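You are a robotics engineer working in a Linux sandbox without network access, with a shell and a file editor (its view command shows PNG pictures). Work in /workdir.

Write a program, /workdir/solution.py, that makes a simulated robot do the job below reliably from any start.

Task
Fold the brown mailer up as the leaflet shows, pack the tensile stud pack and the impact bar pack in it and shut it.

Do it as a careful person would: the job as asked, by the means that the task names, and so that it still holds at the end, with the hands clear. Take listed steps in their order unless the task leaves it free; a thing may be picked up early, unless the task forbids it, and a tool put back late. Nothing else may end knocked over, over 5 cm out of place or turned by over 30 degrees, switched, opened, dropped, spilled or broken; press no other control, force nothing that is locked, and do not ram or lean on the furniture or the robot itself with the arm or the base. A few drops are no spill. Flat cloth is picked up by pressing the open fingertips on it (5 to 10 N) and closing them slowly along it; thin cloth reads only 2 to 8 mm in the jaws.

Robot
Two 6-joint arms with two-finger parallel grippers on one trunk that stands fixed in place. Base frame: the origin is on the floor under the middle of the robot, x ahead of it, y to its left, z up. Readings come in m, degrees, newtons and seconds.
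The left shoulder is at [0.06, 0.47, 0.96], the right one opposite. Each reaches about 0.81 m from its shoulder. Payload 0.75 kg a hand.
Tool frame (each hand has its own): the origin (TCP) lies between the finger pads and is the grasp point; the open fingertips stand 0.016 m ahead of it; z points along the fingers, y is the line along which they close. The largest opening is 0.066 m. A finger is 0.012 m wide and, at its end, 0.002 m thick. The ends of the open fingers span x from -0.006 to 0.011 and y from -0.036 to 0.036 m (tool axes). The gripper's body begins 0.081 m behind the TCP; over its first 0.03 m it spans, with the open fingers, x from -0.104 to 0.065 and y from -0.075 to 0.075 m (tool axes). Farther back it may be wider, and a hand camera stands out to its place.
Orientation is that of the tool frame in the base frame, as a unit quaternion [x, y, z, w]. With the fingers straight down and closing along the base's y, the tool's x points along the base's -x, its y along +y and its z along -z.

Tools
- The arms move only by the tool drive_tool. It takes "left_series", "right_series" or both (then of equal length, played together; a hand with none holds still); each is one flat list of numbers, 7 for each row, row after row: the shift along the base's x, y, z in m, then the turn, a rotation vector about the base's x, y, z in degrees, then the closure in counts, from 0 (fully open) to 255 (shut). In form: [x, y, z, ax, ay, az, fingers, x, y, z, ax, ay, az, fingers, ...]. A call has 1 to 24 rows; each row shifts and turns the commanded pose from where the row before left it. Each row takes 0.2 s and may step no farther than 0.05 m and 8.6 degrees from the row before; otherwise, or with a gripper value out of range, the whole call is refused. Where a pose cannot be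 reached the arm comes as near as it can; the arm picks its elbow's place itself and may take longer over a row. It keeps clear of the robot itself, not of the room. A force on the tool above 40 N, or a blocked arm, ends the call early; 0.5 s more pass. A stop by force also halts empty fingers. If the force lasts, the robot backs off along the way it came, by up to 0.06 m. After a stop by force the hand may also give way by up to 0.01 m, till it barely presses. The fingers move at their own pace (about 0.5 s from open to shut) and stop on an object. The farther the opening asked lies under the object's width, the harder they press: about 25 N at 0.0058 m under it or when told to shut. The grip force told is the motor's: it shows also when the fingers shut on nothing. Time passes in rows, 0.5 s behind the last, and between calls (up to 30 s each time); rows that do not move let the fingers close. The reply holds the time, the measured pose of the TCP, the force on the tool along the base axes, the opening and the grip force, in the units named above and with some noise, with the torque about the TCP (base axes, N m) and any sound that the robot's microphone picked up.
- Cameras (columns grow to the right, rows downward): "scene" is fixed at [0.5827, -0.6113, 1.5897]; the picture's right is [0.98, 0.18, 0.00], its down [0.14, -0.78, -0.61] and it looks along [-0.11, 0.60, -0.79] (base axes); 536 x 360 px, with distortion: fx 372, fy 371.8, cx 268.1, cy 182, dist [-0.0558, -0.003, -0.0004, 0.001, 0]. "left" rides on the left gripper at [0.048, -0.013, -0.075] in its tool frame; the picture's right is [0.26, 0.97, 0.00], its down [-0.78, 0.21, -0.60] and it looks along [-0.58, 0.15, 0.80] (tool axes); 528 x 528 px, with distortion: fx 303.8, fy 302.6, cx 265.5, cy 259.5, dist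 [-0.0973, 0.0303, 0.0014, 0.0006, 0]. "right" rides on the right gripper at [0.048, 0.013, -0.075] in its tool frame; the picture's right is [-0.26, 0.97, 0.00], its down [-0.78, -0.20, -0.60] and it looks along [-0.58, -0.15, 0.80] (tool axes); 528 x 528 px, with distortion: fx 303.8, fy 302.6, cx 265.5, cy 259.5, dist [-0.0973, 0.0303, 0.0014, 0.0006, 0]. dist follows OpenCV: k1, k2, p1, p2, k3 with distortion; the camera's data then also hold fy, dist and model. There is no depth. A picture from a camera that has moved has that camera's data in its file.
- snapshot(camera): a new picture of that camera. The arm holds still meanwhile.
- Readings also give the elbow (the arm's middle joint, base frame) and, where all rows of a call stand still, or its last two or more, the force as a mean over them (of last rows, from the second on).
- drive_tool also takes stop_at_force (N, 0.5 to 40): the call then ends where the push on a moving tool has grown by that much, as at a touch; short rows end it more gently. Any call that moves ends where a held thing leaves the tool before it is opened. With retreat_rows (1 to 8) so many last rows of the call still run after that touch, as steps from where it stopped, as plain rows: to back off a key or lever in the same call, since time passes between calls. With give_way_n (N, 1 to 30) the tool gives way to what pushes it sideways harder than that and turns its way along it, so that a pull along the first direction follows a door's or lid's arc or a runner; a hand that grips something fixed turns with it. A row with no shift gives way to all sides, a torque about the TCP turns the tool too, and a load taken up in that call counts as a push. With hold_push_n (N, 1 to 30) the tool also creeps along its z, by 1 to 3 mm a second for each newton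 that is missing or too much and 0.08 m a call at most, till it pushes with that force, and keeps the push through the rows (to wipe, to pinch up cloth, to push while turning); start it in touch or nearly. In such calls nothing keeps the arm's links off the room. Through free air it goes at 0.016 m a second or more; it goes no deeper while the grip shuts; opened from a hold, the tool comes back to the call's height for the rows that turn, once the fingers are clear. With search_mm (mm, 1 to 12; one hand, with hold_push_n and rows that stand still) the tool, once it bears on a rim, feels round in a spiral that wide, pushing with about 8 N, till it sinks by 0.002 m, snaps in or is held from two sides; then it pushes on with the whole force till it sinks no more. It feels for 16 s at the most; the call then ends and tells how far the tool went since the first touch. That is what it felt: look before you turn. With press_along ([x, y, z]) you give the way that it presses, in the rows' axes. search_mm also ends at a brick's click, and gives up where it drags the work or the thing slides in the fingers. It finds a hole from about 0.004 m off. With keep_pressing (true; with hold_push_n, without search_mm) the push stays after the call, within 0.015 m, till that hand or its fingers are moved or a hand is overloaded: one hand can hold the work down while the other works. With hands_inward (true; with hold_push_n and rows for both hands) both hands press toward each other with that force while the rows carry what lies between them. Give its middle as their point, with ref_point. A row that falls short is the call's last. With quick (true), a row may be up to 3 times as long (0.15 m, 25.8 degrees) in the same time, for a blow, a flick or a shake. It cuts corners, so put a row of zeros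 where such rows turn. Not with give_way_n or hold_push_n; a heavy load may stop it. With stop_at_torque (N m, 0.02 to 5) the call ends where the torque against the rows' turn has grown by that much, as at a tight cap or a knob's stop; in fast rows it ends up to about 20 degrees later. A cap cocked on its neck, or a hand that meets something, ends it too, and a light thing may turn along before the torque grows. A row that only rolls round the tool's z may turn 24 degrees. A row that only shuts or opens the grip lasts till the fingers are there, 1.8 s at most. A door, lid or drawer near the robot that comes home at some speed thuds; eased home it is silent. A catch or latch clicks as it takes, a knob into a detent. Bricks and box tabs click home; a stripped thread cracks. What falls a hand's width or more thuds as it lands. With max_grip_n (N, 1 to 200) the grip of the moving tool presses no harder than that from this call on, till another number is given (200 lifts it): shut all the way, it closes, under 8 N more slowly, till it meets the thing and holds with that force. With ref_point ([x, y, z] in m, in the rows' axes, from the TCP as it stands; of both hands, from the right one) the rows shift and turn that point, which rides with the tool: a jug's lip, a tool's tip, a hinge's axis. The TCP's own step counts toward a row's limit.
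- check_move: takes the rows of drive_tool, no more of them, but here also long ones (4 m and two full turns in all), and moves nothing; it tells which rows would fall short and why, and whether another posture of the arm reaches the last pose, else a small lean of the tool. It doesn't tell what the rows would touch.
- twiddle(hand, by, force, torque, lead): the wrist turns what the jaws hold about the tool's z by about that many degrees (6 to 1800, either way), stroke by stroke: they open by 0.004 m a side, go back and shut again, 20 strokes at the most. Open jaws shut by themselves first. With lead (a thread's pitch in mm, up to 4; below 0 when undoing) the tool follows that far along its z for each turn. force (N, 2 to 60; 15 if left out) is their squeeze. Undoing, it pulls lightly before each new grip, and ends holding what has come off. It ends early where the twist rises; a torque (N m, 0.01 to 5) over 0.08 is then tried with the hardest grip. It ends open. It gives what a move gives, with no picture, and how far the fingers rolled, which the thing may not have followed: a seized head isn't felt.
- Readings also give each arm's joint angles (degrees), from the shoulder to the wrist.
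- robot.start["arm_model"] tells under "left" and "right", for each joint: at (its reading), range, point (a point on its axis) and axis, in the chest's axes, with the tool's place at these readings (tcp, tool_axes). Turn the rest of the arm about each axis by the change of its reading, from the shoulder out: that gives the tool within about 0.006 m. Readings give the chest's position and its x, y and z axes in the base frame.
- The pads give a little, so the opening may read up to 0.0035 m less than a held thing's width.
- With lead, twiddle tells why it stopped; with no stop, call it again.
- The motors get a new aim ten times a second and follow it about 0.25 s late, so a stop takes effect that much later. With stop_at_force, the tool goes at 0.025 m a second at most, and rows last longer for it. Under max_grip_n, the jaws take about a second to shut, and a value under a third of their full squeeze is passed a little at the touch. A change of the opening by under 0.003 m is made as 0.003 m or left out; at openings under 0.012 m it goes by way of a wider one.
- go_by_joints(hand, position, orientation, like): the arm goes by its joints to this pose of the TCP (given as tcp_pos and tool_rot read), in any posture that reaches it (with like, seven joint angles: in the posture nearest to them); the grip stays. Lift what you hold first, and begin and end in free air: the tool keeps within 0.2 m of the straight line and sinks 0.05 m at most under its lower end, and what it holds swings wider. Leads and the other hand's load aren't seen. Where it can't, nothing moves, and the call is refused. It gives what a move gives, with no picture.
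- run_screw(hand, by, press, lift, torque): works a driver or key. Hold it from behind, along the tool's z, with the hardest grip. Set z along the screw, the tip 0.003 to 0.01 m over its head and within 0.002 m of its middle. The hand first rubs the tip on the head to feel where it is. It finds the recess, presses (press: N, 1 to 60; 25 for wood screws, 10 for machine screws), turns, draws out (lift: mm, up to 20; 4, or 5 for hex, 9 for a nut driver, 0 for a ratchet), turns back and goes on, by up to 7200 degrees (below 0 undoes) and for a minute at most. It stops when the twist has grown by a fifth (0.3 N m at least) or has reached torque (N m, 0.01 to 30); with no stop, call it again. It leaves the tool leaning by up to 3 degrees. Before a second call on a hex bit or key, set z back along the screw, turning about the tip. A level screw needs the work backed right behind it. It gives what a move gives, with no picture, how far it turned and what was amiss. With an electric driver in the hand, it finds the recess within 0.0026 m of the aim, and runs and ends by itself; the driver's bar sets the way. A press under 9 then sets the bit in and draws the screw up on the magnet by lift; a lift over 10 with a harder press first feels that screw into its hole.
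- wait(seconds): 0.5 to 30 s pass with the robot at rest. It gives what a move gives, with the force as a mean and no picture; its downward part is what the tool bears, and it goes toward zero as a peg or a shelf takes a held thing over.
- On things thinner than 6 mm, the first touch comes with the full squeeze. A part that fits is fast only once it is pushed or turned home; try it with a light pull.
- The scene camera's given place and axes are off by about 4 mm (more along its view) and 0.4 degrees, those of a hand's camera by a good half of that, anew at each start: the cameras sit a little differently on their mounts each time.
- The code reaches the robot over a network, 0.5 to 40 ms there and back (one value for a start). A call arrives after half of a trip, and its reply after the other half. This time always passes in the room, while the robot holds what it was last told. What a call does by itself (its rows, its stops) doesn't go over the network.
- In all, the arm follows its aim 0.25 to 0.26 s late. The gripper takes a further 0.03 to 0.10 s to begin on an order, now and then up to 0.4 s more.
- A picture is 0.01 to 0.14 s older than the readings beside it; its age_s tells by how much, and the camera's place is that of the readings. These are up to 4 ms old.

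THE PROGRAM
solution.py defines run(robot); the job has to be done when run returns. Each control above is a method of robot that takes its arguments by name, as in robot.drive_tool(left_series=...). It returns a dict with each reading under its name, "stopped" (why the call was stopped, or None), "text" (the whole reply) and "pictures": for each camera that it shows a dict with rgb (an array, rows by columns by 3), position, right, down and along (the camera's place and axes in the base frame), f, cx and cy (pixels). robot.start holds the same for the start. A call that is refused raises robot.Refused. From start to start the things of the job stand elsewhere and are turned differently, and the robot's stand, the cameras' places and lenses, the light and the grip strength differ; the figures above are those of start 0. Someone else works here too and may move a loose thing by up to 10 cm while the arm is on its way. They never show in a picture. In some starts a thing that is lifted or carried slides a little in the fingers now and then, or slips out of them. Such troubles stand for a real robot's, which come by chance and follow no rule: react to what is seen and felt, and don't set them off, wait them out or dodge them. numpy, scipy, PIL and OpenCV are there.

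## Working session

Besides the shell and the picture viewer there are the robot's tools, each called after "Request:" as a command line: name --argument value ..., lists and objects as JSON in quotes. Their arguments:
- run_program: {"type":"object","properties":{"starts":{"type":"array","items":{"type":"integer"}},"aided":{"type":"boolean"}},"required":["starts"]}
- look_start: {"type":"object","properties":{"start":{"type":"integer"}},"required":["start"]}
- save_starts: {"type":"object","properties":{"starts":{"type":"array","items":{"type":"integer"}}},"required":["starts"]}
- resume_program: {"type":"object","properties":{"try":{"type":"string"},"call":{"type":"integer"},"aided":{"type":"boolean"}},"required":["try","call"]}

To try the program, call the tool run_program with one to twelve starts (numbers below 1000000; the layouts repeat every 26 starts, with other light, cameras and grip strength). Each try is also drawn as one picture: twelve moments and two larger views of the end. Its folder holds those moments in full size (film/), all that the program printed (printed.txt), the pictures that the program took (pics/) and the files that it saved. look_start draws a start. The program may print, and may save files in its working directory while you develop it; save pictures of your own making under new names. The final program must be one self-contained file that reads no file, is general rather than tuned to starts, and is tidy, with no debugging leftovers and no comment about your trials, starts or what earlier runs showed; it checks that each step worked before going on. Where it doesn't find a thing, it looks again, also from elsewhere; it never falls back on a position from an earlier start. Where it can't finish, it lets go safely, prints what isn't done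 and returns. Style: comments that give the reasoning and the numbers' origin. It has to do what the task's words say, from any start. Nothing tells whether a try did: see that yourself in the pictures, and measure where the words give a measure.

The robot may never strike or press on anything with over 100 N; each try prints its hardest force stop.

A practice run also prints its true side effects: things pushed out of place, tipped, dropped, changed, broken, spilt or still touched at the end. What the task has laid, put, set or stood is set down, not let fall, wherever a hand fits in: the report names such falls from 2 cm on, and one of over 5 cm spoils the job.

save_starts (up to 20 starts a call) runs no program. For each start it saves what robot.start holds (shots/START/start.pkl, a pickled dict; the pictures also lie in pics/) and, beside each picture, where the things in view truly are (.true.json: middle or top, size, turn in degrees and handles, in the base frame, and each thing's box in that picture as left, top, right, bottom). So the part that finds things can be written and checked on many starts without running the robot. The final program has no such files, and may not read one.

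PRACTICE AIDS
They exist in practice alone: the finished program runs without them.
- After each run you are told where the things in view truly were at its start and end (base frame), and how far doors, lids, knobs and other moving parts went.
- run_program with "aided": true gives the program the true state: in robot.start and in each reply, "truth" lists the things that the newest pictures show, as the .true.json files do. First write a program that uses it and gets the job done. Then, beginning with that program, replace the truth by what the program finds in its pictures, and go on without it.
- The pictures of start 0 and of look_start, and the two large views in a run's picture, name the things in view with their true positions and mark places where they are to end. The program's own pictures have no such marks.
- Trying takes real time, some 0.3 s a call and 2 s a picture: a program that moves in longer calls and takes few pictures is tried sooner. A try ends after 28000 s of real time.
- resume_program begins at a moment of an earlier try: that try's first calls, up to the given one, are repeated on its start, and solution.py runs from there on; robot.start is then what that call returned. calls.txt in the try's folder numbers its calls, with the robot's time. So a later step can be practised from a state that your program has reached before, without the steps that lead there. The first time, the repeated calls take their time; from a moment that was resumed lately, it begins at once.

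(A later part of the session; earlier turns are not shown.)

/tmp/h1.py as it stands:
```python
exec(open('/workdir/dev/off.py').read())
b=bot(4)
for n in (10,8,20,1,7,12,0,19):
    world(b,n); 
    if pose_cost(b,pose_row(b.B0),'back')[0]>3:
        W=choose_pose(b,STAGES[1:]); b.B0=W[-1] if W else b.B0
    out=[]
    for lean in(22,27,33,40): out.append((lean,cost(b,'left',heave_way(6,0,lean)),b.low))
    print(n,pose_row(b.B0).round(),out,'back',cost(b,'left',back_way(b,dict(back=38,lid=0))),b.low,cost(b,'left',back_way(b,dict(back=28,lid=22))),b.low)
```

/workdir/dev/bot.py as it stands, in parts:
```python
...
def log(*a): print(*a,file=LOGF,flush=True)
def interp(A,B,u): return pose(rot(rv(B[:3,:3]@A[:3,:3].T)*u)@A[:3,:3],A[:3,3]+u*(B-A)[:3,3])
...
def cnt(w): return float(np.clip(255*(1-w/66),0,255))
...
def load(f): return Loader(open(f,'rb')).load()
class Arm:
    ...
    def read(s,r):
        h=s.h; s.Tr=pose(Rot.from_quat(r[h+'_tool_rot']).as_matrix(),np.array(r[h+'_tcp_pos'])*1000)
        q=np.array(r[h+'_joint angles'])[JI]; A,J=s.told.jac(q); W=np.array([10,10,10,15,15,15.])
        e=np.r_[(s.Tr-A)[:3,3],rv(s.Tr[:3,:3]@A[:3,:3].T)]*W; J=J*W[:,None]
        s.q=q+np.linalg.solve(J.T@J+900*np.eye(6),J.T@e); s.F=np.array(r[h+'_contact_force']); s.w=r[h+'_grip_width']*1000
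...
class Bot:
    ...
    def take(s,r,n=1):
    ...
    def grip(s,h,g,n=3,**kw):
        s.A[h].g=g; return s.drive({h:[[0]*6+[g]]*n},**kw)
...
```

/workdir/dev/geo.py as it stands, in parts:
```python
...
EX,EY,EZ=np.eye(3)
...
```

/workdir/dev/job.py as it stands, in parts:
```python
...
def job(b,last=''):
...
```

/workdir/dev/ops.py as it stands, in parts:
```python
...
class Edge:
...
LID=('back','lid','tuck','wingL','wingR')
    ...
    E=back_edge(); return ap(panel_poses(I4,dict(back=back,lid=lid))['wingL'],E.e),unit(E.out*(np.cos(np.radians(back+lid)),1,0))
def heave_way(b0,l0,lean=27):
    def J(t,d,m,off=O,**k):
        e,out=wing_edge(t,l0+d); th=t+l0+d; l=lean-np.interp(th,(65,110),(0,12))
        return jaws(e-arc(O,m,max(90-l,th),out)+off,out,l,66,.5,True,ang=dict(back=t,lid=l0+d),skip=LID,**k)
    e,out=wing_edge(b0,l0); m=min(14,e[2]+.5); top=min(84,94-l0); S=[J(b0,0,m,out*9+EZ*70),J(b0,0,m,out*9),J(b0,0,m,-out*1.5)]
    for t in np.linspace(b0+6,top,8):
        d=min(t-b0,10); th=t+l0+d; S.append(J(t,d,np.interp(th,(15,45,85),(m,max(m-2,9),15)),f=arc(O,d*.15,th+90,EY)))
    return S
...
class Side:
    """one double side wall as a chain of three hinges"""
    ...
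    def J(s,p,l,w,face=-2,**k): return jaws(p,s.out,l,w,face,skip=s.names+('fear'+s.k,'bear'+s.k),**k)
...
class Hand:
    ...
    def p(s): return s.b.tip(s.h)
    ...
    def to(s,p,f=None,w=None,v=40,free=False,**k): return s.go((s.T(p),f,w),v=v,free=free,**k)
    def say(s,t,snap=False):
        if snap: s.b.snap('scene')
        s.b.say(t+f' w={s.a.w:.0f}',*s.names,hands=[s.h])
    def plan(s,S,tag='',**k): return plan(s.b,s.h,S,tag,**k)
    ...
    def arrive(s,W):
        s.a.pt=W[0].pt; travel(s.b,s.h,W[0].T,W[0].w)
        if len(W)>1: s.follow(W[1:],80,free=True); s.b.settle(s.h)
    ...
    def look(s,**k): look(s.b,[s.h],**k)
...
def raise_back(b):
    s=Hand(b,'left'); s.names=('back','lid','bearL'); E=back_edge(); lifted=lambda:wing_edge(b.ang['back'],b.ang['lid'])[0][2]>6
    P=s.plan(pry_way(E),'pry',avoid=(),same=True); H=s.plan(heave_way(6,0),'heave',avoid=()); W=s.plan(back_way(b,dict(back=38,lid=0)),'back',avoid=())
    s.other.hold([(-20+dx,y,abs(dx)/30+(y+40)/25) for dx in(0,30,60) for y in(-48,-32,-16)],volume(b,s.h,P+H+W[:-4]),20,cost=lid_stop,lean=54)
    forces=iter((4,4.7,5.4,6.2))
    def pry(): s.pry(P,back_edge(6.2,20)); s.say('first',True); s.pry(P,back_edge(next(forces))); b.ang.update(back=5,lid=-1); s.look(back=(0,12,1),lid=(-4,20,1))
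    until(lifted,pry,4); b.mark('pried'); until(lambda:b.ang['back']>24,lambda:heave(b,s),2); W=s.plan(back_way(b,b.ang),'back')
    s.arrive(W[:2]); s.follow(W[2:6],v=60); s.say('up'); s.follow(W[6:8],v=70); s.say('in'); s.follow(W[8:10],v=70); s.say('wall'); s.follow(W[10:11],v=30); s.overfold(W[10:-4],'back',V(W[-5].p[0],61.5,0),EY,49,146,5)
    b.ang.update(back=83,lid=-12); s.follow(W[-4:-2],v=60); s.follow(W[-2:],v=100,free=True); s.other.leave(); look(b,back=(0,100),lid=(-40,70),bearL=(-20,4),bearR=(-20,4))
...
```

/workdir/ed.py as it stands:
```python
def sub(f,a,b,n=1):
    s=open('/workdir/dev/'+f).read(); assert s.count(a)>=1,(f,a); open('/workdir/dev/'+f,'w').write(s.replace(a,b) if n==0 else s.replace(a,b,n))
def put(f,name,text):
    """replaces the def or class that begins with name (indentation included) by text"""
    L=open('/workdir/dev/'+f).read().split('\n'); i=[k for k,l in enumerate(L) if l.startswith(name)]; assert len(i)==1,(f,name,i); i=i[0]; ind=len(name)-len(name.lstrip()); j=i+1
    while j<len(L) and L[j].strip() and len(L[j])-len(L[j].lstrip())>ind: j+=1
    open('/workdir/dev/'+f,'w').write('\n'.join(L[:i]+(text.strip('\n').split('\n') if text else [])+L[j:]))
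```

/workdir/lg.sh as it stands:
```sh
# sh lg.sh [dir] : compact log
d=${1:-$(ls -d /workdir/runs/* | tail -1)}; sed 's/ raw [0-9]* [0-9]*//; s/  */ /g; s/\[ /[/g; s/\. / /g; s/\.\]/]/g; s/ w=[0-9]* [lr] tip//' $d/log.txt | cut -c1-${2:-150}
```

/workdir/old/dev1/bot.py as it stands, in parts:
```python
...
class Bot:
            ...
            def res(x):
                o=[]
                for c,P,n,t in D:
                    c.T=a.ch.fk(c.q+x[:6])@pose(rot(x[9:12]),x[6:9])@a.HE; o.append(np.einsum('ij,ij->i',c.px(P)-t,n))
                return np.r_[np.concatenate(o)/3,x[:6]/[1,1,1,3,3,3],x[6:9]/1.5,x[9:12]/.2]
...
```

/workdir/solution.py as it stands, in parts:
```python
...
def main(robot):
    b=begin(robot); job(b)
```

```bash
cd /workdir; python3 - <<'E'
exec(open('/workdir/ed.py').read())
sub('ops.py',"ang=dict(back=t,lid=l0+d),skip=LID,**k)","ang=dict(back=t,lid=l0+d),touch=('wingL',),**k)")
sub('ops.py',"def heave_way(b0,l0,lean=27)","def heave_way(b0,l0,lean=33)")
sub('ops.py',"l=lean-np.interp(th,(65,110),(0,12))","l=lean-np.interp(th,(55,100),(0,15))")
E
sed -i 's/for lean in(22,27,33,40)/for lean in(27,33,40)/' /tmp/h1.py; echo "show(plan(b,'left',heave_way(6,0),avoid=()))" >> /tmp/h1.py; OMP_NUM_THREADS=1 python3 /tmp/h1.py; grep MARK runs/100_start{60,62,72,67}/log.txt | grep -E 'back'
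```

```text
10 [[340.  20.  -8.]] [(27, 12, {'wrist': 11}), (33, 16, {'wrist': 7}), (40, 12, {'body': 14})] back 27 {'wrist': 12, 'body': 7} 20 {'body': 11}
8 [[317.  75. -27.]] [(27, 7, {}), (33, 6, {}), (40, 3, {})] back 17 {'body': 7} 10 {'body': 11}
20 [[328. 115. -16.]] [(27, 28, {'mount': 17, 'finger': 2, 'body': 11}), (33, 25, {'mount': 14, 'finger': 4, 'body': 11}), (40, 20, {'mount': 12, 'body': 14})] back 33 {'mount': 14, 'body': 5} 23 {'body': 11}
1 [[285. 135. -46.]] [(27, 8, {}), (33, 5, {}), (40, 3, {})] back 16 {'body': 9} 9 {'body': 11}
7 [[298. 138. -23.]] [(27, 49, {'mount': 4, 'finger': 2, 'body': 10}), (33, 42, {'mount': 10, 'finger': 4, 'body': 0}), (40, 29, {'mount': 9, 'body': 4})] back 43 {'mount': 7, 'body': 5} 28 {'mount': 15, 'body': 11}
12 [[276.  62. -38.]] [(27, 7, {}), (33, 6, {}), (40, 3, {})] back 16 {'body': 7} 9 {'body': 11}
0 [[345.  45. -66.]] [(27, 4, {}), (33, 4, {}), (40, 3, {})] back 17 {'body': 9} 11 {'body': 11}
19 [[299.  62. -43.]] [(27, 4, {}), (33, 4, {}), (40, 3, {})] back 16 {'body': 9} 9 {'body': 11}
    [-112.  225.   74.] lean 33 az 110 camx [-0.9 -0.3 -0. ] q [ 14.  18. 117.  39.  58. -35.] {}
    [-112.  225.    4.] lean 33 az 110 camx [-0.9 -0.3 -0. ] q [ 14.  29. 118.  45.  50. -44.] {}
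    [-109.  215.    4.] lean 33 az 110 camx [-0.9 -0.3 -0. ] q [ 15.  28. 118.  46.  49. -44.] {}
    [-110.  212.   32.] lean 33 az 109 camx [-0.9 -0.3  0. ] q [ 16.  24. 119.  43.  52. -40.] {}
    [-110.  198.   66.] lean 34 az 123 camx [-0.9 -0.4 -0.1] q [ 17.  15. 125.  49.  47. -43.] {}
    [-110.  183.   91.] lean 34 az 121 camx [-0.9 -0.3 -0.1] q [ 20.  10. 125.  46.  50. -38.] {}
    [-111.  162.  112.] lean 34 az 118 camx [-0.9 -0.3 -0.1] q [ 23.   7. 125.  44.  52. -34.] {}
    [-111.  139.  128.] lean 35 az 132 camx [-0.9 -0.3 -0.3] q [ 29.  -1. 132.  48.  43. -35.] {}
    [-112.  115.  139.] lean 32 az 132 camx [-0.9 -0.2 -0.3] q [ 35.  -3. 131.  42.  42. -27.] {}
    [-112.   89.  145.] lean 29 az 131 camx [-0.9 -0.2 -0.3] q [ 42.  -4. 130.  35.  40. -19.] {}
    [-112.   63.  148.] lean 27 az 132 camx [-1.  -0.1 -0.3] q [ 49.  -4. 128.  28.  39. -11.] {}
runs/100_start60/log.txt:MARK back call 194 t 338
runs/100_start60/log.txt:MARK back call 251 t 448
runs/100_start62/log.txt:MARK back call 167 t 283
runs/100_start62/log.txt:MARK back call 247 t 430
runs/100_start62/log.txt:MARK back call 277 t 496
runs/100_start62/log.txt:MARK back call 308 t 564
runs/100_start72/log.txt:MARK back call 194 t 326
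runs/100_start72/log.txt:MARK back call 271 t 455
runs/100_start72/log.txt:MARK back call 325 t 541
runs/100_start72/log.txt:MARK back call 399 t 666
runs/100_start67/log.txt:MARK back call 131 t 234
```

```bash
cd /workdir; sed -i 's/def heave_way(b0,l0,lean=33)/def heave_way(b0,l0,lean=38)/' dev/ops.py; cat > dev/res.py <<'E'
def resume(robot):
    import glob,os
    t=robot.start['time']; p=np.array(robot.start['left_tcp_pos'])*1000; found=[]
    for f in glob.glob('/workdir/runs/*/log.txt'):
        for m in re.finditer(r'MARK .* call (\d+) t (\d+)',open(f).read()):
            s=f'{os.path.dirname(f)}/state_{m[1]}.pkl'
            if abs(int(m[2])-t)<3 and os.path.exists(s):
                v=load(s); found.append((np.linalg.norm(v['A']['left'].Tr[:3,3]-p)+np.linalg.norm(v['A']['right'].Tr[:3,3]-np.array(robot.start['right_tcp_pos'])*1000),s))
    d,s=min(found); log('RESUME',s,round(d,2)); b=Bot.__new__(Bot); vars(b).update(load(s)); b.r=robot; b.take(robot.start,0); return b
E
cat > b.sh <<'E'
# sh b.sh eN   or   sh b.sh r LAST (resume, run up to step LAST)
cd /workdir/dev
if [ "$1" = r ]; then (cat geo.py bot.py plan2.py ops.py see.py look.py packs.py stage.py job.py res.py; echo "def main(robot): job(resume(robot),'$2')") > /workdir/solution.py
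else cat geo.py bot.py plan2.py ops.py see.py look.py packs.py stage.py job.py res.py $1.py > /workdir/solution.py; fi
E
sh b.sh r back; head -3 runs/100_start60/calls.txt | cut -c1-200
```

```text
1 0.8 s go_by_joints
2 1.6 s go_by_joints
3 5.2 s drive_tool
```

Request:
resume_program --try "100_start60" --call 194 --aided true

```text
start 60: the program ran to its end; ended at 474 s after 82 calls; force stops 0; side effects: none; picture: runs/101_start60/film.png
truly, at the start (base frame, m): brown mailer middle [0.317, 0.075, 0.741], turned -27.0 degrees; tensile stud pack middle [0.583, -0.206, 0.756], turned 89.0 degrees; brown mailer inside top [0.319, 0.079, 0.743], turned -27.0 degrees; impact bar pack middle [0.679, -0.208, 0.756], turned 89.0 degrees; brown mailer back wall middle [0.359, 0.156, 0.741], turned to -0.0 degrees (shut 90.0, open 0.0); brown mailer right outer wall middle [0.431, 0.017, 0.741], turned to 0.0 degrees (shut 90.0, open 0.0); brown mailer front wall middle [0.275, -0.005, 0.741], turned to 0.0 degrees (shut 90.0, open 0.0); brown mailer right back ear middle [0.467, 0.099, 0.741], turned to 0.0 degrees (shut 90.0, open 0.0); brown mailer left outer wall middle [0.203, 0.134, 0.741], turned to 0.0 degrees (shut 90.0, open 0.0); brown mailer right wall top middle [0.46, 0.001, 0.741], turned to 0.0 degrees (shut 90.0, open 0.0); brown mailer left back ear middle [0.25, 0.211, 0.741], turned to 0.0 degrees (shut 90.0, open 0.0); brown mailer lid middle [0.4, 0.236, 0.741], turned to -0.0 degrees (shut 90.0, open 0.0); brown mailer right front ear middle [0.384, -0.061, 0.741], turned to -0.0 degrees (shut 90.0, open 0.0); brown mailer left wall top middle [0.174, 0.149, 0.741], turned to 0.0 degrees (shut 90.0, open 0.0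); brown mailer left front ear middle [0.167, 0.052, 0.741], turned to -0.0 degrees (shut 90.0, open 0.0); brown mailer right lid wing middle [0.497, 0.187, 0.741], turned to 0.0 degrees (shut 90.0, open 0.0)
truly, at the end (base frame, m): brown mailer middle [0.313, 0.063, 0.741], turned -28.0 degrees; tensile stud pack middle [0.575, -0.205, 0.756], turned 91.0 degrees; brown mailer inside top [0.315, 0.067, 0.743], turned -28.0 degrees; impact bar pack middle [0.635, -0.194, 0.756], turned 49.0 degrees; brown mailer tuck flap middle [0.377, 0.181, 0.931], turned to -0.4 degrees (shut 90.0, open 0.0); brown mailer left lid wing middle [0.263, 0.199, 0.855], turned to 1.3 degrees (shut 90.0, open 0.0); brown mailer lid middle [0.359, 0.147, 0.854], turned to -18.9 degrees (shut 90.0, open 0.0); brown mailer right front ear middle [0.379, -0.073, 0.746], turned to 0.0 degrees (shut 90.0, open 0.0); brown mailer right inner wall middle [0.484, -0.028, 0.742], turned to -0.0 degrees (shut 90.0, open 0.0); brown mailer right wall top middle [0.455, -0.013, 0.742], turned to 0.0 degrees (shut 90.0, open 0.0); brown mailer right outer wall middle [0.426, 0.003, 0.742], turned to 0.1 degrees (shut 90.0, open 0.0); brown mailer right lid wing middle [0.455, 0.096, 0.855], turned to 0.1 degrees (shut 90.0, open 0.0); brown mailer right back ear middle [0.454, 0.069, 0.769], turned to -13.1 degrees (shut 90.0, open 0.0); brown mailer back wall middle [0.344, 0.121, 0.771], turned to 82.8 degrees (shut 90.0, open 0.0); brown mailer front wall middle [0.271, -0.016, 0.746], turned to 9.7 degrees (shut 90.0, open 0.0); brown mailer left back ear middle [0.24, 0.184, 0.769], turned to -13.1 degrees (shut 90.0, open 0.0)
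truly, parts that move: brown mailer back wall turns from 90 (shut) to 0 (open) degrees: -0 at the start, -0 to 147.1 on the way, 82.8 at the end; brown mailer right outer wall turns from 90 (shut) to 0 (open) degrees: 0 at the start, 0 to 1.9 on the way, 0.1 at the end; brown mailer front wall turns from 90 (shut) to 0 (open) degrees: 0 at the start, 0 to 30.3 on the way, 9.7 at the end; brown mailer right back ear turns from 90 (shut) to 0 (open) degrees: 0 at the start, -28.2 to 0 on the way, -13.1 at the end; brown mailer left outer wall turns from 90 (shut) to 0 (open) degrees: 0 at the start, 0 to 2 on the way, 0.1 at the end; brown mailer right wall top turns from 90 (shut) to 0 (open) degrees: 0 at the start, 0 to 0 on the way, 0 at the end; brown mailer left back ear turns from 90 (shut) to 0 (open) degrees: 0 at the start, -28.2 to 0 on the way, -13.1 at the end; brown mailer lid turns from 90 (shut) to 0 (open) degrees: -0 at the start, -45.6 to 14.5 on the way, -18.9 at the end
```

```bash
cd /workdir; cat > l.sh <<'E'
# sh l.sh [dir] [width]: log without the noise
sh lg.sh "$1" ${2:-150} | grep -vE 'off aim|glance|^plan|^MARK' | sed 's/ err [^P]*P / P /; s/line [0-9]*, in //g'
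E
sh lg.sh | grep -vE 'off aim|glance|^MARK' | sed 's/ bearL.*//'
```

```text
RESUME /workdir/runs/100_start60/state_194.pkl 0.51
===== back 0
plan pry left 0 {}
plan heave left 4 {}
plan back left 17 {'body': 7}
plan hold right 3 {}
204 hold [-20.3 -45.8 3.5] err [-0.3 2.2 0.5] P [0.7 -1 -14.9] box [3 4 1] -27.0 0
209 landed [-114.6 233.5 0.3] err [0.5 0.2 2.7] P [1.6 -0.7 -13.1] box [3 4 1] -27.0 0 back=-0.0 lid=0.0
210 push [-111.2 226.4 1.4] err [0.3 3 1.1] P [1 -8 -8.1] box [3 3 1] -27.0 0 back=0.0 lid=0.0
211 eased [-110.3 226.7 2.7] err [1 0.3 0.5] P [1.7 -6.4 -3.2] box [4 3 1] -27.0 0 back=0.4 lid=0.1
212 pry [-110.1 217.2 53 ] err [0.2 0.1 -2.6] P [2 -6.4 -1.2] box [4 3 1] -27.0 0 back=10.6 lid=11.1
215 first [-112.4 234.2 95.7] err [1.9 -0.1 -1 ] P [-0.8 0.3 2.3] box [4 3 1] -28.0 0 back=0.0 lid=-0.0
221 landed [-113.4 233 0.1] err [1.6 -0.3 2.5] P [-0.1 0.2 -8.2] box [4 3 1] -28.0 0 back=0.0 lid=-0.0
222 push [-112.2 225.2 0.6] err [-0.7 1.8 0.4] P [1.6 -5.1 -7.1] box [5 2 1] -27.0 0 back=0.1 lid=-0.0
223 eased [-112.1 225.1 2.7] err [0.1 -0.1 1.3] P [0.1 -3.9 -1.7] box [5 2 1] -27.0 0 back=0.6 lid=0.1
224 pry [-112.3 189.1 101.3] err [-0.3 -0.6 0.8] P [1.3 -3.6 -3 ] box [5 2 1] -27.0 0 back=27.8 lid=14.5
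230 look 0.94 424 err [-3.3 -2.7] -0.5 {'back': (6, 0), 'lid': (-2, 1)}
plan heave left 4 {}
235 heave 5 0.0 [-108.4 216.4 2.7] err [0.3 1.4 0.4] P [1 -0.7 0.4] box [3 3 1] -27.0 0 back=5.8 lid=-1.7
236 heave 17 0.0 [-109 210.7 30 ] err [0.3 -1 -0.1] P [-0.1 0.5 0.7] box [3 3 1] -27.0 0 back=13.2 lid=2.0
237 heave 31 0.0 [-109.6 198.1 67.1] err [0.1 -0.8 2.2] P [4.1 -1.3 -3.1] box [3 3 5] -27.0 4 back=17.6 lid=4.6
238 heave 42 0.0 [-108.8 182.7 90.7] err [1.3 -0.8 0.4] P [1.9 -0.4 1 ] box [4 2 8] -27.0 7 back=21.8 lid=6.8
239 heave 52 0.0 [-109.4 164.2 112.2] err [1 1 0.7] P [2.6 -2.4 -1.5] box [3 1 10] -27.0 9 back=27.3 lid=9.1
240 heave 62 0.0 [-109.5 141.8 130.1] err [1.5 0.9 2.9] P [3.2 -3.6 -4.7] box [3 1 10] -27.0 9 back=38.2 lid=9.9
241 heave 73 1.2 [-110.9 115.8 141.6] err [0.6 -0.9 2.5] P [3.8 -2.4 -2.1] box [3 1 10] -27.0 9 back=50.9 lid=9.9
242 heave 83 1.6 [-111.9 90.3 147.4] err [-0 -0.4 1.8] P [1.5 -2.3 -4.1] box [3 1 9] -27.0 8 back=63.3 lid=9.7
243 heave 93 1.8 [-113.1 64.2 149.7] err [-1.1 0.2 1.8] P [2.1 -2.8 -3.5] box [4 2 8] -27.0 7 back=75.6 lid=9.3
249 look 0.94 450 err [-2.6 -2.9] -0.5 {'back': (29, 0), 'lid': (0, 1)}
plan back left 17 {'body': 7}
253 up [-111.9 80.4 143.8] err [0.1 -0.3 -0.8] P [-0.4 -1.6 -1.8] box [4 2 1] -28.0 0 back=77.9 lid=6.8
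254 in [-67.6 58.5 103.3] err [-2.6 -3 3.3] P [-0.4 -0.5 0.5] box [4 2 1] -28.0 0 back=89.3 lid=6.8
255 wall [-35.2 47.2 47.8] err [-0.2 -3 0.1] P [-1.8 -2.6 -0.7] box [4 2 1] -28.0 0 back=107.7 lid=1.2
256 over 120.4 f 5 [-35.8 35.7 42.9] err [-0.8 -2.5 -0.3] P [-1.5 -3.7 -2.9] box [4 2 -0] -28.0 0 back=122.8 lid=-3.4
257 over 127.5 f 6 [-35.7 30.6 39.2] err [-0.7 1.3 2.3] P [2.5 -5.3 -9.8] box [4 2 -0] -28.0 0 back=130.1 lid=-14.2
258 over 129.8 f 8 [-35.7 29.2 37.9] err [-0.7 1.9 2.7] P [2.6 -5.8 -10.4] box [4 2 -0] -28.0 0 back=132.4 lid=-18.6
259 over 131.9 f 10 [-35.6 27.8 36.8] err [-0.6 1.8 3 ] P [2 -5.8 -11.5] box [4 2 -0] -28.0 0 back=134.7 lid=-23.2
260 over 134.0 f 12 [-36 26.5 35.3] err [-1 1.7 2.9] P [3.3 -7.1 -13.5] box [4 2 -0] -28.0 0 back=136.8 lid=-27.3
261 over 135.6 f 14 [-35.5 25.4 34.5] err [-0.5 1.9 3.4] P [3.3 -7.7 -15.6] box [4 2 -0] -28.0 0 back=138.7 lid=-30.9
262 over 137.9 f 16 [-35.8 24.1 32.9] err [-0.8 1.4 3 ] P [3.2 -7.8 -16.2] box [4 2 -0] -28.0 0 back=141.2 lid=-35.5
263 over 140.8 f 18 [-35.8 22.5 31 ] err [-0.8 1 2.6] P [2.1 -7.2 -16.5] box [4 2 -0] -28.0 0 back=144.1 lid=-40.7
264 over 143.0 f 19 [-35.7 21.7 29.3] err [-0.7 1.1 2.4] P [1 -6.2 -14.5] box [4 2 -0] -28.0 0 back=146.5 lid=-44.7
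265 over 143.6 f 20 [-35.7 21.3 28.8] err [-0.7 0.8 1.9] P [0.6 -6.1 -14.9] box [4 2 -0] -28.0 0 back=147.1 lid=-45.6
267 held 142.3 [-36.1 22.1 29.6] err [-0.5 0.8 0.8] P [0.6 -5.8 -12.3] box [4 2 -0] -28.0 0 back=146.1 lid=-44.0
276 look 0.93 670 err [-3.1 -2.6] -0.2 {'back': (83, -2), 'lid': (-19, 3), 'bearL': (-13, 0), 'bearR': (-13, 2)}
DONE back {'back': 83, 'front': 10, 'lid': -19}
```

```bash
cd /workdir; sed -i "s/until(lambda:b.ang\['back'\]>24,lambda:heave/until(lambda:b.ang['back']>18,lambda:heave/" dev/ops.py; for s in 55 67; do echo == $s; sh lg.sh runs/100_start$s 200 | awk '/===== sideR 0/,/===== sideR 2/' | grep -vE 'off aim|glance|^plan|landed|push|eased' | sed 's/line [0-9]*, in //g; s/ box \[[^]]*\]//' | cut -c1-170; done
```

```text
== 55
===== sideR 0
444 hold [0.7 0.6 1.4] err [0.7 0.6 -0.7] P [0.2 0.1 -18.2] -90.0 0
450 again [222.5 1.6 -3.4] err [-0.7 1.6 -1 ] P [0.5 -0.8 -1.9] -90.0 0 outerR=0.0 topR=0.1 innerR=-0.0 front=74.4 back=68.3
453 pry [194.2 -0.4 43.9] err [-2.9 -0.6 -0.6] P [-4.3 -0 -2.3] -90.0 0 outerR=1.7 topR=14.2 innerR=43.1 front=74.4 back=68.3
459 look 0.90 347 err [-2.8 -2.7] 0.2 {'innerR': (18, 2)}
464 lift [77.6 0.2 93.8] err [0.1 0.2 0.7] P [-3.4 1.1 -3.7] -90.0 0 outerR=88.2 topR=8.1 innerR=30.4 front=74.4 back=68.3
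470 look 0.92 342 err [-2.6 -2.7] 0.3 {'outerR': (42, 0), 'innerR': (19, 0)}
480 on [-95.9 4.5 59.5] err [-1 0.1 -0.8] P [1.1 0.6 -8.9] -90.0 0 front=76.5 back=68.1 fearL=91.6 bearL=92.0
483 look 0.87 380 err [-2.6 -2.8] 0.2 {'fearR': (90, -3)}
 walls [77.1 66.5] (76.5, 68.1)
485 braced [-96 -0.6 51.5] err [-1 0.8 0.1] P [1.1 0.5 -8.7] -90.0 0 front=83.7 back=84.0 fearL=92.2 bearL=91.8
488 look 0.93 309 err [-2 -3.3] 0.1 {'fearR': (90, -3)}
 walls [84.4 82.9] (83.6, 83.9)
490 braced [-97 -1.3 48.5] err [-1.5 0.5 -0.4] P [1.2 0.1 -9.5] -90.0 0 front=87.1 back=87.3 fearL=91.8 bearL=91.4
493 look 0.90 285 err [-2 -2.4] 0.0 {'fearR': (90, -3)}
 walls [87.6 86.7] (87.1, 87.3)
497 top [74.2 -0.5 63.8] err [1.5 -0.5 -1.2] P [-5.7 3.1 -6.4] -90.0 0 outerR=90.4 topR=52.8 innerR=40.0 front=87.1 back=87.3?
498 down [65.7 -4 8.9] err [-0.3 -4 -1.1] P [-2.1 1.6 3.2] -90.0 0 outerR=88.9 topR=98.1 innerR=56.9 front=87.2 back=87.4
501 shut [88.4 -0.8 11.7] err [3.4 -0.8 0.7] P [-3.2 1.3 2.8] -89.0 0 outerR=89.9 topR=70.4 innerR=109.7 front=85.2 back=85.1
503 loose [87.9 -0.4 10.9] err [2.9 -0.4 2.9] P [-3.3 1.3 -4.6] -89.0 0 outerR=89.8 topR=69.7 innerR=108.9 front=85.2 back=85.1
505 again [89.5 -1.5 1.6] err [4.5 -1.5 -3.4] P [-2.1 0.5 3.7] -89.0 0 outerR=89.9 topR=70.7 innerR=109.4 front=84.9 back=83.4
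507 open [91.5 -1.3 4.3] err [6.5 -1.3 -4.7] P [-4.4 1.8 2.6] -90.0 0 outerR=89.8 topR=69.5 innerR=109.1 front=84.9 back=83.4
 either [131 9]
515 look 0.95 503 err [-2.2 -2.8] 0.6 {'front': (85, 0), 'back': (83, -1), 'fearR': (90, -3), 'topR': (70, 11), 'innerR': (109, -10)}
519 press [93.6 0.3 61 ] err [-0.4 0.3 -0.2] P [2.2 -1.4 -9.2] -90.0 0 outerR=89.8 topR=69.8 innerR=108.8 front=84.9 back=83.4
527 press [94 -29.8 61.3] err [-0 0.2 0.8] P [-0.4 0.1 -15.9] -89.0 0 outerR=89.8 topR=69.9 innerR=108.6 front=84.9 back=83.3
532 press [93.2 30.7 61 ] err [-0.8 0.7 -0.1] P [0.4 -0.4 -14.4] -89.0 0 outerR=89.8 topR=69.9 innerR=108.5 front=84.9 back=83.3
 either [107 17]
540 look 0.89 472 err [-2.4 -2.5] 0.6 {'front': (85, 0), 'back': (83, 0), 'lid': (-19, 0), 'fearR': (90, -3), 'topR': (70, 11), 'innerR': (109, -10)}
MARK sideR call 540 t 1040
===== sideR 1
550 hold [-49.1 -0.1 1 ] err [0.9 -0.1 -0.9] P [-1 -0.7 -3.6] -90.0 0
558 shut [96.4 -0.1 12.6] err [1.4 -0.1 -0.4] P [0.8 -0.6 1.1] -90.0 0 outerR=90.0 topR=69.8 innerR=110.3 front=84.9 back=83.3
560 loose [94.8 0.5 12.4] err [-0.2 0.5 2.4] P [2.7 -1.7 -5.3] -89.0 0 outerR=89.3 topR=72.4 innerR=100.7 front=84.9 back=83.2
562 again [95.2 1 8.8] err [0.2 1 3.8] P [1.5 -1.1 -1.9] -89.0 0 outerR=90.0 topR=69.7 innerR=110.3 front=84.9 back=83.2
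564 open [96.6 0.4 9.3] err [1.6 0.4 0.3] P [1 -0.8 1 ] -89.0 0 outerR=89.6 topR=69.7 innerR=106.5 front=84.9 back=83.2
 either [117 24]
574 look 0.92 487 err [-3.1 -2.8] -0.3 {'front': (85, 0), 'back': (83, 0), 'fearR': (90, -3), 'topR': (70, 11), 'innerR': (106, -8)}
580 press [92.7 0.3 61.2] err [-1.3 0.3 -0.1] P [0.2 0 -11.8] -89.0 0 outerR=89.6 topR=70.3 innerR=105.9 front=84.8 back=83.2
587 press [93.7 -29.8 61.1] err [-0.3 0.2 0.6] P [0.1 -0 -15.4] -89.0 0 outerR=89.6 topR=70.4 innerR=105.8 front=84.8 back=83.2
592 press [92.8 30.9 61.2] err [-1.2 0.9 0.1] P [0.3 -0.3 -14.7] -89.0 0 outerR=89.6 topR=70.3 innerR=105.9 front=84.8 back=83.2
 either [105 19]
600 look 0.93 516 err [-3.1 -2.5] -0.3 {'front': (85, 0), 'back': (83, 1), 'lid': (-19, -1), 'fearR': (90, -3), 'topR': (70, 10), 'innerR': (106, -8)}
MARK sideR call 600 t 1143
===== sideR 2
== 67
===== sideR 0
448 hold [0.6 0.6 2 ] err [0.6 0.6 -0.1] P [0.7 0.4 -19.2] -86.0 0
458 pry [193.7 -0.8 50.2] err [-3.8 0.3 1.7] P [-3.1 -1.3 -1.9] -86.0 0 outerR=-0.0 topR=15.0 innerR=45.1 front=74.3 back=69.6
465 look 0.93 422 err [-0.4 -7 ] 0.3 {'innerR': (17, -2)}
470 lift [78.7 0.3 95.3] err [-0.9 0.3 0.9] P [-2 0.8 -1.8] -86.0 0 outerR=86.5 topR=9.6 innerR=32.7 front=74.3 back=69.6
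476 look 0.94 431 err [0.2 -6.8] 0.4 {'outerR': (41, 0), 'innerR': (19, 11)}
486 on [-94.9 3.5 60.1] err [-0 0.3 -0.2] P [-1.8 -1.5 -9.9] -86.0 0 front=75.4 back=69.5 fearL=92.1 bearL=93.2
489 look 0.93 487 err [0.6 -6.9] 0.4 {'innerR': (19, 11)}
 walls [75.6 68.1] (75.6, 69.3)
491 braced [-95.9 -0 51.7] err [-0.6 0.5 0.4] P [-0.3 -0.5 -8.9] -86.0 0 front=84.3 back=84.6 fearL=91.7 bearL=92.6
494 look 0.94 419 err [0.8 -7.1] 0.4 {'fearR': (91, -3), 'innerR': (19, 11)}
 walls [84 83.6] (84.3, 84.6)
496 braced [-96.8 -0.2 48.9] err [-1.3 0.3 0.2] P [-0.8 -0.7 -6 ] -86.0 0 front=87.6 back=87.6 fearL=90.9 bearL=92.0
499 look 0.93 419 err [0.4 -7.8] 0.6 {'fearR': (91, -5), 'innerR': (19, 11)}
 walls [86.4 86 ] (87.6, 87.6)
502 top [73.2 1.2 61.8] err [0.6 1.2 0.5] P [2.9 -2.2 0.9] -85.0 0 outerR=90.4 topR=61.5 innerR=39.2 front=87.8 back=87.6?
503 down [63 0.3 11.5] err [-3 0.3 1.5] P [0.5 0.4 -6.9] -85.0 0 outerR=88.8 topR=98.2 innerR=53.0 front=87.8 back=87.8
506 shut [86.4 2.4 14.4] err [1.4 2.4 3.4] P [-1.2 0.5 -4.2] -86.0 0 outerR=90.0 topR=70.3 innerR=109.8 front=86.9 back=86.9
508 loose [89.7 -1.1 2.5] err [4.7 -1.1 -5.5] P [0.8 -1.3 -5.3] -86.0 0 outerR=89.9 topR=69.4 innerR=109.3 front=86.9 back=86.9
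510 again [88.6 -0.5 2.6] err [3.6 -0.5 -2.4] P [0.5 -0.8 -1.8] -86.0 0 outerR=89.9 topR=71.1 innerR=109.0 front=86.8 back=86.7
512 open [89.1 -0.7 6.3] err [4.1 -0.7 -2.7] P [0.1 -0.7 2 ] -87.0 0 outerR=89.9 topR=69.4 innerR=109.2 front=86.8 back=86.6
 either [115 -25]
520 look 0.83 525 err [0.6 -6.8] 0.3 {'front': (87, 0), 'back': (87, -1), 'topR': (69, 11), 'innerR': (109, -10)}
525 press [92.3 1.6 62.1] err [-1.7 1.6 0.9] P [-0.7 0.6 -14.4] -86.0 0 outerR=89.8 topR=69.7 innerR=108.9 front=86.8 back=86.6
532 press [93.8 -30.2 62.1] err [-0.2 -0.2 1.6] P [-2.1 1.7 -18.3] -87.0 0 outerR=89.8 topR=69.9 innerR=108.7 front=86.8 back=86.5
541 press [91.9 28.9 62 ] err [-2.1 -1.1 0.9] P [0.7 -0.3 -12.1] -86.0 0 outerR=89.8 topR=69.9 innerR=108.6 front=86.8 back=86.5
 either [91 14]
548 look 0.85 543 err [0.7 -6.2] -0.1 {'front': (87, 0), 'back': (86, -1), 'lid': (-17, 1), 'topR': (70, 11), 'innerR': (109, -10)}
MARK sideR call 548 t 1025
===== sideR 1
560 hold [-25.1 0.6 1.7] err [-0.1 0.6 -0.7] P [-1.1 -1 -4.3] -86.0 0
564 shut [94.6 0.2 11.3] err [-0.4 0.2 -1.7] P [0.2 -0.2 0.5] -86.0 0 outerR=90.0 topR=69.8 innerR=110.2 front=86.7 back=86.4
566 loose [97 -3.6 2 ] err [2 -3.6 -8 ] P [1.9 -1.4 0.2] -86.0 0 outerR=89.9 topR=69.4 innerR=109.2 front=86.7 back=86.4
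568 again [95.2 -2.2 2.3] err [0.2 -2.2 -2.7] P [1.3 -0.6 -0.3] -86.0 0 outerR=90.0 topR=70.0 innerR=110.0 front=86.7 back=86.4
570 open [97.3 -2.7 4.5] err [2.3 -2.7 -4.5] P [-1.7 1.7 -1.2] -87.0 0 outerR=89.8 topR=69.5 innerR=109.1 front=86.7 back=86.3
 either [113 24]
579 look 0.92 565 err [1 -6.4] 0.2 {'front': (87, 0), 'back': (86, 0), 'topR': (70, 11), 'innerR': (109, -10)}
584 press [92.9 0.3 61.8] err [-1.1 0.3 0.7] P [-0.7 0.8 -13.8] -87.0 0 outerR=89.9 topR=69.7 innerR=108.8 front=86.7 back=84.3
591 press [93.7 -30.9 62.1] err [-0.3 -0.9 1.6] P [-2.1 1.7 -18.4] -87.0 0 outerR=90.2 topR=69.3 innerR=109.1 front=85.1 back=83.7
598 press [92.2 30.8 62.3] err [-1.8 0.8 1.1] P [1.2 -1.1 -13.2] -86.0 0 outerR=89.8 topR=69.9 innerR=108.5 front=85.1 back=83.6
 either [133 4]
605 look 0.90 588 err [0.7 -6.7] -0.4 {'front': (85, 0), 'back': (84, -1), 'lid': (-17, 1), 'topR': (70, 11), 'innerR': (109, -10)}
MARK sideR call 605 t 1122
===== sideR 2
```

```bash
cd /workdir; for s in 53 54 56 58 61; do echo == $s; sh lg.sh runs/100_start$s 220 | awk '/===== sideR 0/,/===== ten/' | grep -E '=====| (down|shut|loose|again|open|press) |STOP|FAIL|heard' | sed 's/line [0-9]*, in //g; s/ box \[[^]]*\] [-0-9.]* / /; s/ err [^P]*P / P /; s/outer.=//; s/top.=//; s/inner.=//; s/front=//; s/back=//' | cut -c1-120 | head -42; done
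```

```text
== 53
===== sideR 0
477 again [222.6 1.9 -3.1] P [0.2 -0.2 -3 ] 0 0.1 0.1 -0.0 73.8 65.7
524 down [63.7 2.1 14.1] P [1.8 -1.4 -3.9] 0 88.8 98.3 52.3 89.0 89.0
STOP 525 stopped in row 1 (right hand): the held thing left the tool; [(array([-1., 0., 0]), array([4., -2., 4])), (arra
527 shut [83.8 2.8 13 ] P [0.4 -0.3 -0.2] 0 89.1 75.7 95.0 84.5 83.3
 ODD 529 ['heard: click, click']
529 loose [82.9 2.2 2.3] P [0.8 -0.5 -3.6] 0 89.6 79.4 99.8 87.4 87.3
531 again [82.6 2.9 2.5] P [-2 1.8 -3.1] 0 90.4 79.6 99.7 87.9 87.8
533 open [84.4 2.4 3 ] P [0.8 -1 4.2] 0 89.6 79.7 99.5 87.9 87.9
===== sideL 0
606 down [-66 -12.9 5.8] P [2.6 5.4 47.9] 0 88.9 98.2 56.4 88.1 88.0
609 shut [-90.6 -10.3 8.6] P [5.4 3.6 46.8] 0 89.9 69.3 109.2 88.1 88.0
611 loose [-91.1 -11.3 2.8] P [4 2.5 46.6] 0 89.6 77.6 101.5 88.1 88.1
 ODD 613 ['heard: click, click']
613 again [-90.1 -9.4 2.5] P [4.2 2.5 43.4] 0 90.4 79.6 100.6 88.2 88.1
615 open [-91.5 -10.9 3.1] P [4.3 2.5 51.8] 0 89.6 79.9 99.3 89.2 89.1
===== ten 0
== 54
===== sideR 0
411 again [223.6 -0.2 -3.6] P [-0 -0.2 -1.3] 0 0.0 0.0 -0.0 76.3 66.8
461 down [63.7 1.7 13.9] P [1.7 -1.1 -4.8] 0 89.0 98.0 52.8 86.2 86.7
464 shut [85.3 4.8 16.3] P [0.6 -1.5 -2.4] 0 89.9 71.1 109.0 86.0 85.8
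466 loose [89.6 1.3 2.8] P [0.8 -1.7 -4.9] 0 89.6 77.9 101.2 86.0 85.7
468 again [89.7 1.5 3.1] P [-1.6 0.3 -3.2] 0 89.7 79.6 100.7 85.9 84.3
470 open [88.1 3.2 8.8] P [-0.7 -0.6 -0.9] 0 89.6 79.8 99.4 85.9 84.2
 ODD 483 ['heard: click, click']
483 press [93.6 0.2 61.1] P [0.7 -0.5 -11.7] 0 89.7 83.2 96.0 87.9 87.8
===== sideL 0
529 down [-64.9 -1.7 10 ] P [1.7 1.9 6.9] 0 88.9 98.2 54.1 88.0 87.9
STOP 530 stopped in row 1 (left hand): the held thing left the tool; [(array([-3., 3., 1]), array([-5., 2., -11])), (arr
FAILED <lambda> latch_side roll_side squeeze_side to go go drive
===== sideL 1
STOP 556 stopped in row 7 (left hand): the force on the tool passed i [(array([-0., -2., 5]), array([0., 5., 52])), (arr
FAILED <lambda> latch_side roll_side follow go go drive
===== sideL 2
STOP 583 stopped in row 7 (left hand): the force on the tool passed i [(array([2., -4., 2]), array([-1., 1., 52])), (arr
FAILED <lambda> latch_side roll_side follow go go drive
===== sideL 3
STOP 610 stopped in row 7 (left hand): the force on the tool passed i [(array([-1., -1., 4]), array([-2., 3., 52])), (ar
FAILED <lambda> latch_side roll_side follow go go drive
STOPPED main job step need
== 56
===== sideR 0
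654 down [65.2 2.1 12.4] P [1 -1.3 -0.6] 0 88.8 98.2 54.1 88.1 90.4
657 shut [86.4 4.8 16.6] P [-0.2 -1.3 -1.2] 0 90.0 70.5 109.5 87.2 88.5
 ODD 658 ['heard: click, click']
659 loose [90 2 3.3] P [-0.8 -0.9 -5.1] 0 89.6 80.9 98.4 87.8 88.5
661 again [88.6 2.8 3.5] P [-0.3 -1.2 -0.6] 0 89.7 81.9 98.5 87.9 88.5
663 open [89.7 3.8 10 ] P [-2.3 -0.1 1.7] 0 89.6 81.9 97.3 87.9 88.6
===== sideL 0
714 down [-64.9 1.4 10.9] P [0.2 0 -3.5] 0 89.9 98.7 54.7 88.0 88.6
717 shut [-84.2 1.7 13.1] P [0.9 0.5 -3.3] 0 89.9 72.1 108.0 87.7 88.7
719 loose [-86.9 -1.2 3.6] P [-1.2 -1.1 -2.3] 0 89.7 78.1 101.2 87.7 88.7
 ODD 721 ['heard: click, click']
721 again [-85.8 -0.5 3.8] P [0.6 0.4 -0.9] 0 89.8 80.2 100.2 88.7 88.8
723 open [-87.8 0 6.3] P [1.8 0.6 3 ] 0 89.6 80.1 99.1 89.1 89.1
===== ten 0
== 58
===== sideR 0
454 again [223 1.6 -3.4] P [0.4 -0.8 -1.6] 0 0.0 0.0 -0.0 74.2 68.4
508 down [62.5 -0.4 14.2] P [2.6 -1.1 -6.5] 0 89.8 98.9 52.0 88.5 91.3
511 shut [85.6 2.1 16.8] P [1.1 -1 -6.6] 0 90.0 70.8 109.3 84.9 89.6
513 loose [85.5 2.2 16.7] P [-0.3 0.3 -15.6] 0 89.8 69.6 108.9 84.9 89.6
515 again [87.7 -0.1 3.2] P [2.7 -2.3 -3.5] 0 90.0 70.6 109.5 84.9 89.5
517 open [88.1 -1.4 7.2] P [1 -0.8 -0.2] 0 89.8 69.5 109.0 84.9 89.4
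530 press [92.1 1.8 62.7] P [1.1 -0.9 -12.4] 0 89.8 69.8 108.7 84.9 88.4
539 press [93.8 -29.1 62.9] P [-0.9 0.5 -17.3] 0 89.8 69.9 108.5 84.8 83.5
547 press [92.1 31.5 62.9] P [-0.3 0.1 -14.2] 0 90.0 69.7 108.6 84.8 83.5
===== sideR 1
571 shut [94.3 0.3 13.9] P [0.3 -0.2 0 ] 0 89.9 70.0 110.0 84.8 83.3
573 loose [94.2 -0 13.6] P [-0.8 0.8 -9.1] 0 89.4 71.2 102.9 84.8 83.2
575 again [94.5 1.1 8.1] P [0 -0.2 -2.6] 0 89.9 70.1 110.0 84.8 83.3
577 open [97 -0.3 8.2] P [-2 1.4 -1.6] 0 89.8 69.7 108.1 84.8 83.3
594 press [93.4 0.5 62.8] P [0.1 -0.2 -13.4] 0 89.7 70.2 107.5 84.8 83.3
599 press [92.8 -29.6 62.9] P [-0.5 0.5 -17.5] 0 89.8 70.2 107.5 84.8 83.3
605 press [93.5 29 62.6] P [-1.3 1.4 -15.9] 0 89.7 70.3 107.3 84.8 83.3
===== sideR 2
628 shut [94.8 0.2 14.1] P [2.4 -2.1 2 ] 0 90.0 69.9 110.2 84.8 83.3
630 loose [94.7 -0.1 14 ] P [-0.2 0.1 -6.5] 0 89.6 69.7 106.2 84.8 83.3
632 again [94.8 1 3 ] P [2.7 -2.6 3.4] 0 90.0 69.8 110.2 84.8 83.2
634 open [94.6 1.8 12 ] P [0.2 -0.5 -0.2] 0 89.6 69.7 106.6 84.8 83.3
651 press [95.1 -1 62.7] P [-1.5 1.3 -14 ] 0 90.0 69.9 106.3 84.8 83.2
657 press [94.1 -30 63 ] P [0.1 -0.1 -16 ] 0 89.6 70.5 105.7 84.8 83.2
664 press [93 29.2 62.7] P [0.1 0.2 -14.3] 0 89.6 70.4 105.7 84.8 83.2
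===== sideL 0
718 down [-65.7 2.4 12.1] P [1.3 0.7 -10.2] 0 88.7 90.4 63.1 84.5 84.3
721 shut [-86.5 3.4 14.4] P [2.5 1.1 -7.9] 0 90.0 69.5 110.5 84.8 84.8
723 loose [-85.7 3.8 14.5] P [3.8 2.2 -17.3] 0 89.5 70.9 103.6 84.8 84.8
725 again [-87.4 1.6 4.6] P [1.8 0.7 -6.8] 0 89.9 70.3 109.8 84.9 84.9
727 open [-89.2 -0.2 7.4] P [4.6 3.2 -4.8] 0 89.8 69.5 109.1 84.9 84.9
FAILED <lambda> latch_side need
===== sideL 1
STOP 759 stopped in row 2 (right hand): the force on the tool passed [(array([-3., 0., 0]), array([-5., 1., -5])), (arra
FAILED <lambda> latch_side roll_side hold press to go go drive
===== sideL 2
STOP 806 stopped in row 7 (left hand): the force on the tool passed i [(array([2., -5., 0]), array([-4., 1., 51])), (arr
FAILED <lambda> latch_side roll_side follow go go drive
===== sideL 3
STOP 833 stopped in row 8 (left hand): the force on the tool passed i [(array([2., -4., 1]), array([-4., 1., 50])), (arr
FAILED <lambda> latch_side roll_side follow go go drive
== 61
===== sideR 0
387 again [223.2 0.3 -4.3] P [0.5 -0.6 -1.1] 0 0.3 -0.0 -0.0 76.0 69.4
433 down [63.8 2.9 14.6] P [2.4 -2.1 -8.4] 0 88.8 98.3 52.0 88.0 89.3
436 shut [83.8 2.7 17.2] P [0.8 -0.8 -4.8] 0 89.8 73.8 106.4 87.1 87.9
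438 loose [89.1 -1.5 2.7] P [1.2 -1.4 -6.4] 0 89.6 79.5 99.7 87.1 87.8
 ODD 440 ['heard: click, click']
440 again [88.2 0.2 2.8] P [1.8 -2 -3.7] 0 89.7 80.5 99.9 87.4 87.8
442 open [86.4 0.9 8.5] P [2.8 -2.8 -0.8] 0 89.6 80.6 98.6 87.7 87.9
===== sideL 0
500 down [-64.9 -0.5 12 ] P [-4.1 -3.2 6.5] 0 88.9 98.3 54.3 88.0 88.0
STOP 501 stopped in row 1 (left hand): the held thing left the tool; [(array([-3., 4., 2]), array([-3., 13., -17])), (ar
 ODD 503 ['heard: click, click']
503 shut [-86.9 -0.5 11.1] P [1.9 1.3 -0.9] 0 89.8 80.2 100.2 88.7 88.6
505 loose [-86.4 -0.5 10.5] P [3.7 3.1 -12.4] 0 89.6 80.4 98.8 89.0 88.9
507 again [-86.2 -0.4 3.9] P [1.5 1.2 -4 ] 0 90.4 80.8 98.8 89.2 89.1
509 open [-87.3 -1.9 4.4] P [1.8 1.6 1.4] 0 89.6 80.9 98.3 89.3 89.2
===== ten 0
```

```bash
cd /workdir; grep -hE ' (shut|loose|again|open) w' runs/100_start{55,67,58,56}/log.txt | awk '{print $2,$3}' | sort | uniq -c; grep MARK runs/100_start{55,67,58,54}/log.txt | grep side; cat > dev/e58.py <<'E'
def main(robot):
    b=resume(robot); k='R'; s=Hand(b,'right'); D=Side(k); s.names=D.names+('front','back'); o=s.other
    W=s.plan([D.J(D.out*95+EZ*z,0,38,0.) for z in(95,60,18)],'squeeze',same=True,avoid=()); s.arrive(W)
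    def st(t): s.say(t+f' {s.a.w:.1f} {b.last_r[s.h+"_grip_force"]}')
    take=b.take
    def tk(r,n=1): b.last_r=r if 'left_tcp_pos' in r else b.last_r; return take(r,n)
    b.take=tk
    b.grip(s.h,cnt(4.5),3); st('shut'); p=s.p; b.grip(s.h,cnt(8),3); st('light')
    for f in(6,10,14,18):
        s.to(p*[1,1,0]+EZ*max(s.p[2]-5,3),f=-EZ*f,v=15,hold=2); st('slide')
    b.grip(s.h,cnt(15),2); st('loose')
E
sh b.sh e58
```

```text
      4 again w=66
      6 again w=8
      6 again w=9
      1 loose w=13
      2 loose w=14
      8 loose w=15
      1 loose w=16
     12 open w=44
     11 shut w=8
      1 shut w=9
runs/100_start55/log.txt:MARK sideR call 433 t 873
runs/100_start55/log.txt:MARK sideR call 540 t 1040
runs/100_start55/log.txt:MARK sideR call 600 t 1143
runs/100_start55/log.txt:MARK sideR call 642 t 1209
runs/100_start67/log.txt:MARK sideR call 434 t 852
runs/100_start67/log.txt:MARK sideR call 548 t 1025
runs/100_start67/log.txt:MARK sideR call 605 t 1122
runs/100_start67/log.txt:MARK sideR call 643 t 1175
runs/100_start58/log.txt:MARK sideR call 437 t 875
runs/100_start58/log.txt:MARK sideR call 555 t 1053
runs/100_start58/log.txt:MARK sideR call 613 t 1148
runs/100_start58/log.txt:MARK sideL call 672 t 1240
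runs/100_start58/log.txt:MARK sideL call 745 t 1365
runs/100_start58/log.txt:MARK sideL call 771 t 1396
runs/100_start58/log.txt:MARK sideL call 818 t 1472
runs/100_start54/log.txt:MARK sideR call 395 t 782
runs/100_start54/log.txt:MARK sideL call 491 t 924
runs/100_start54/log.txt:MARK sideL call 543 t 1022
runs/100_start54/log.txt:MARK sideL call 568 t 1058
runs/100_start54/log.txt:MARK sideL call 595 t 1097
```

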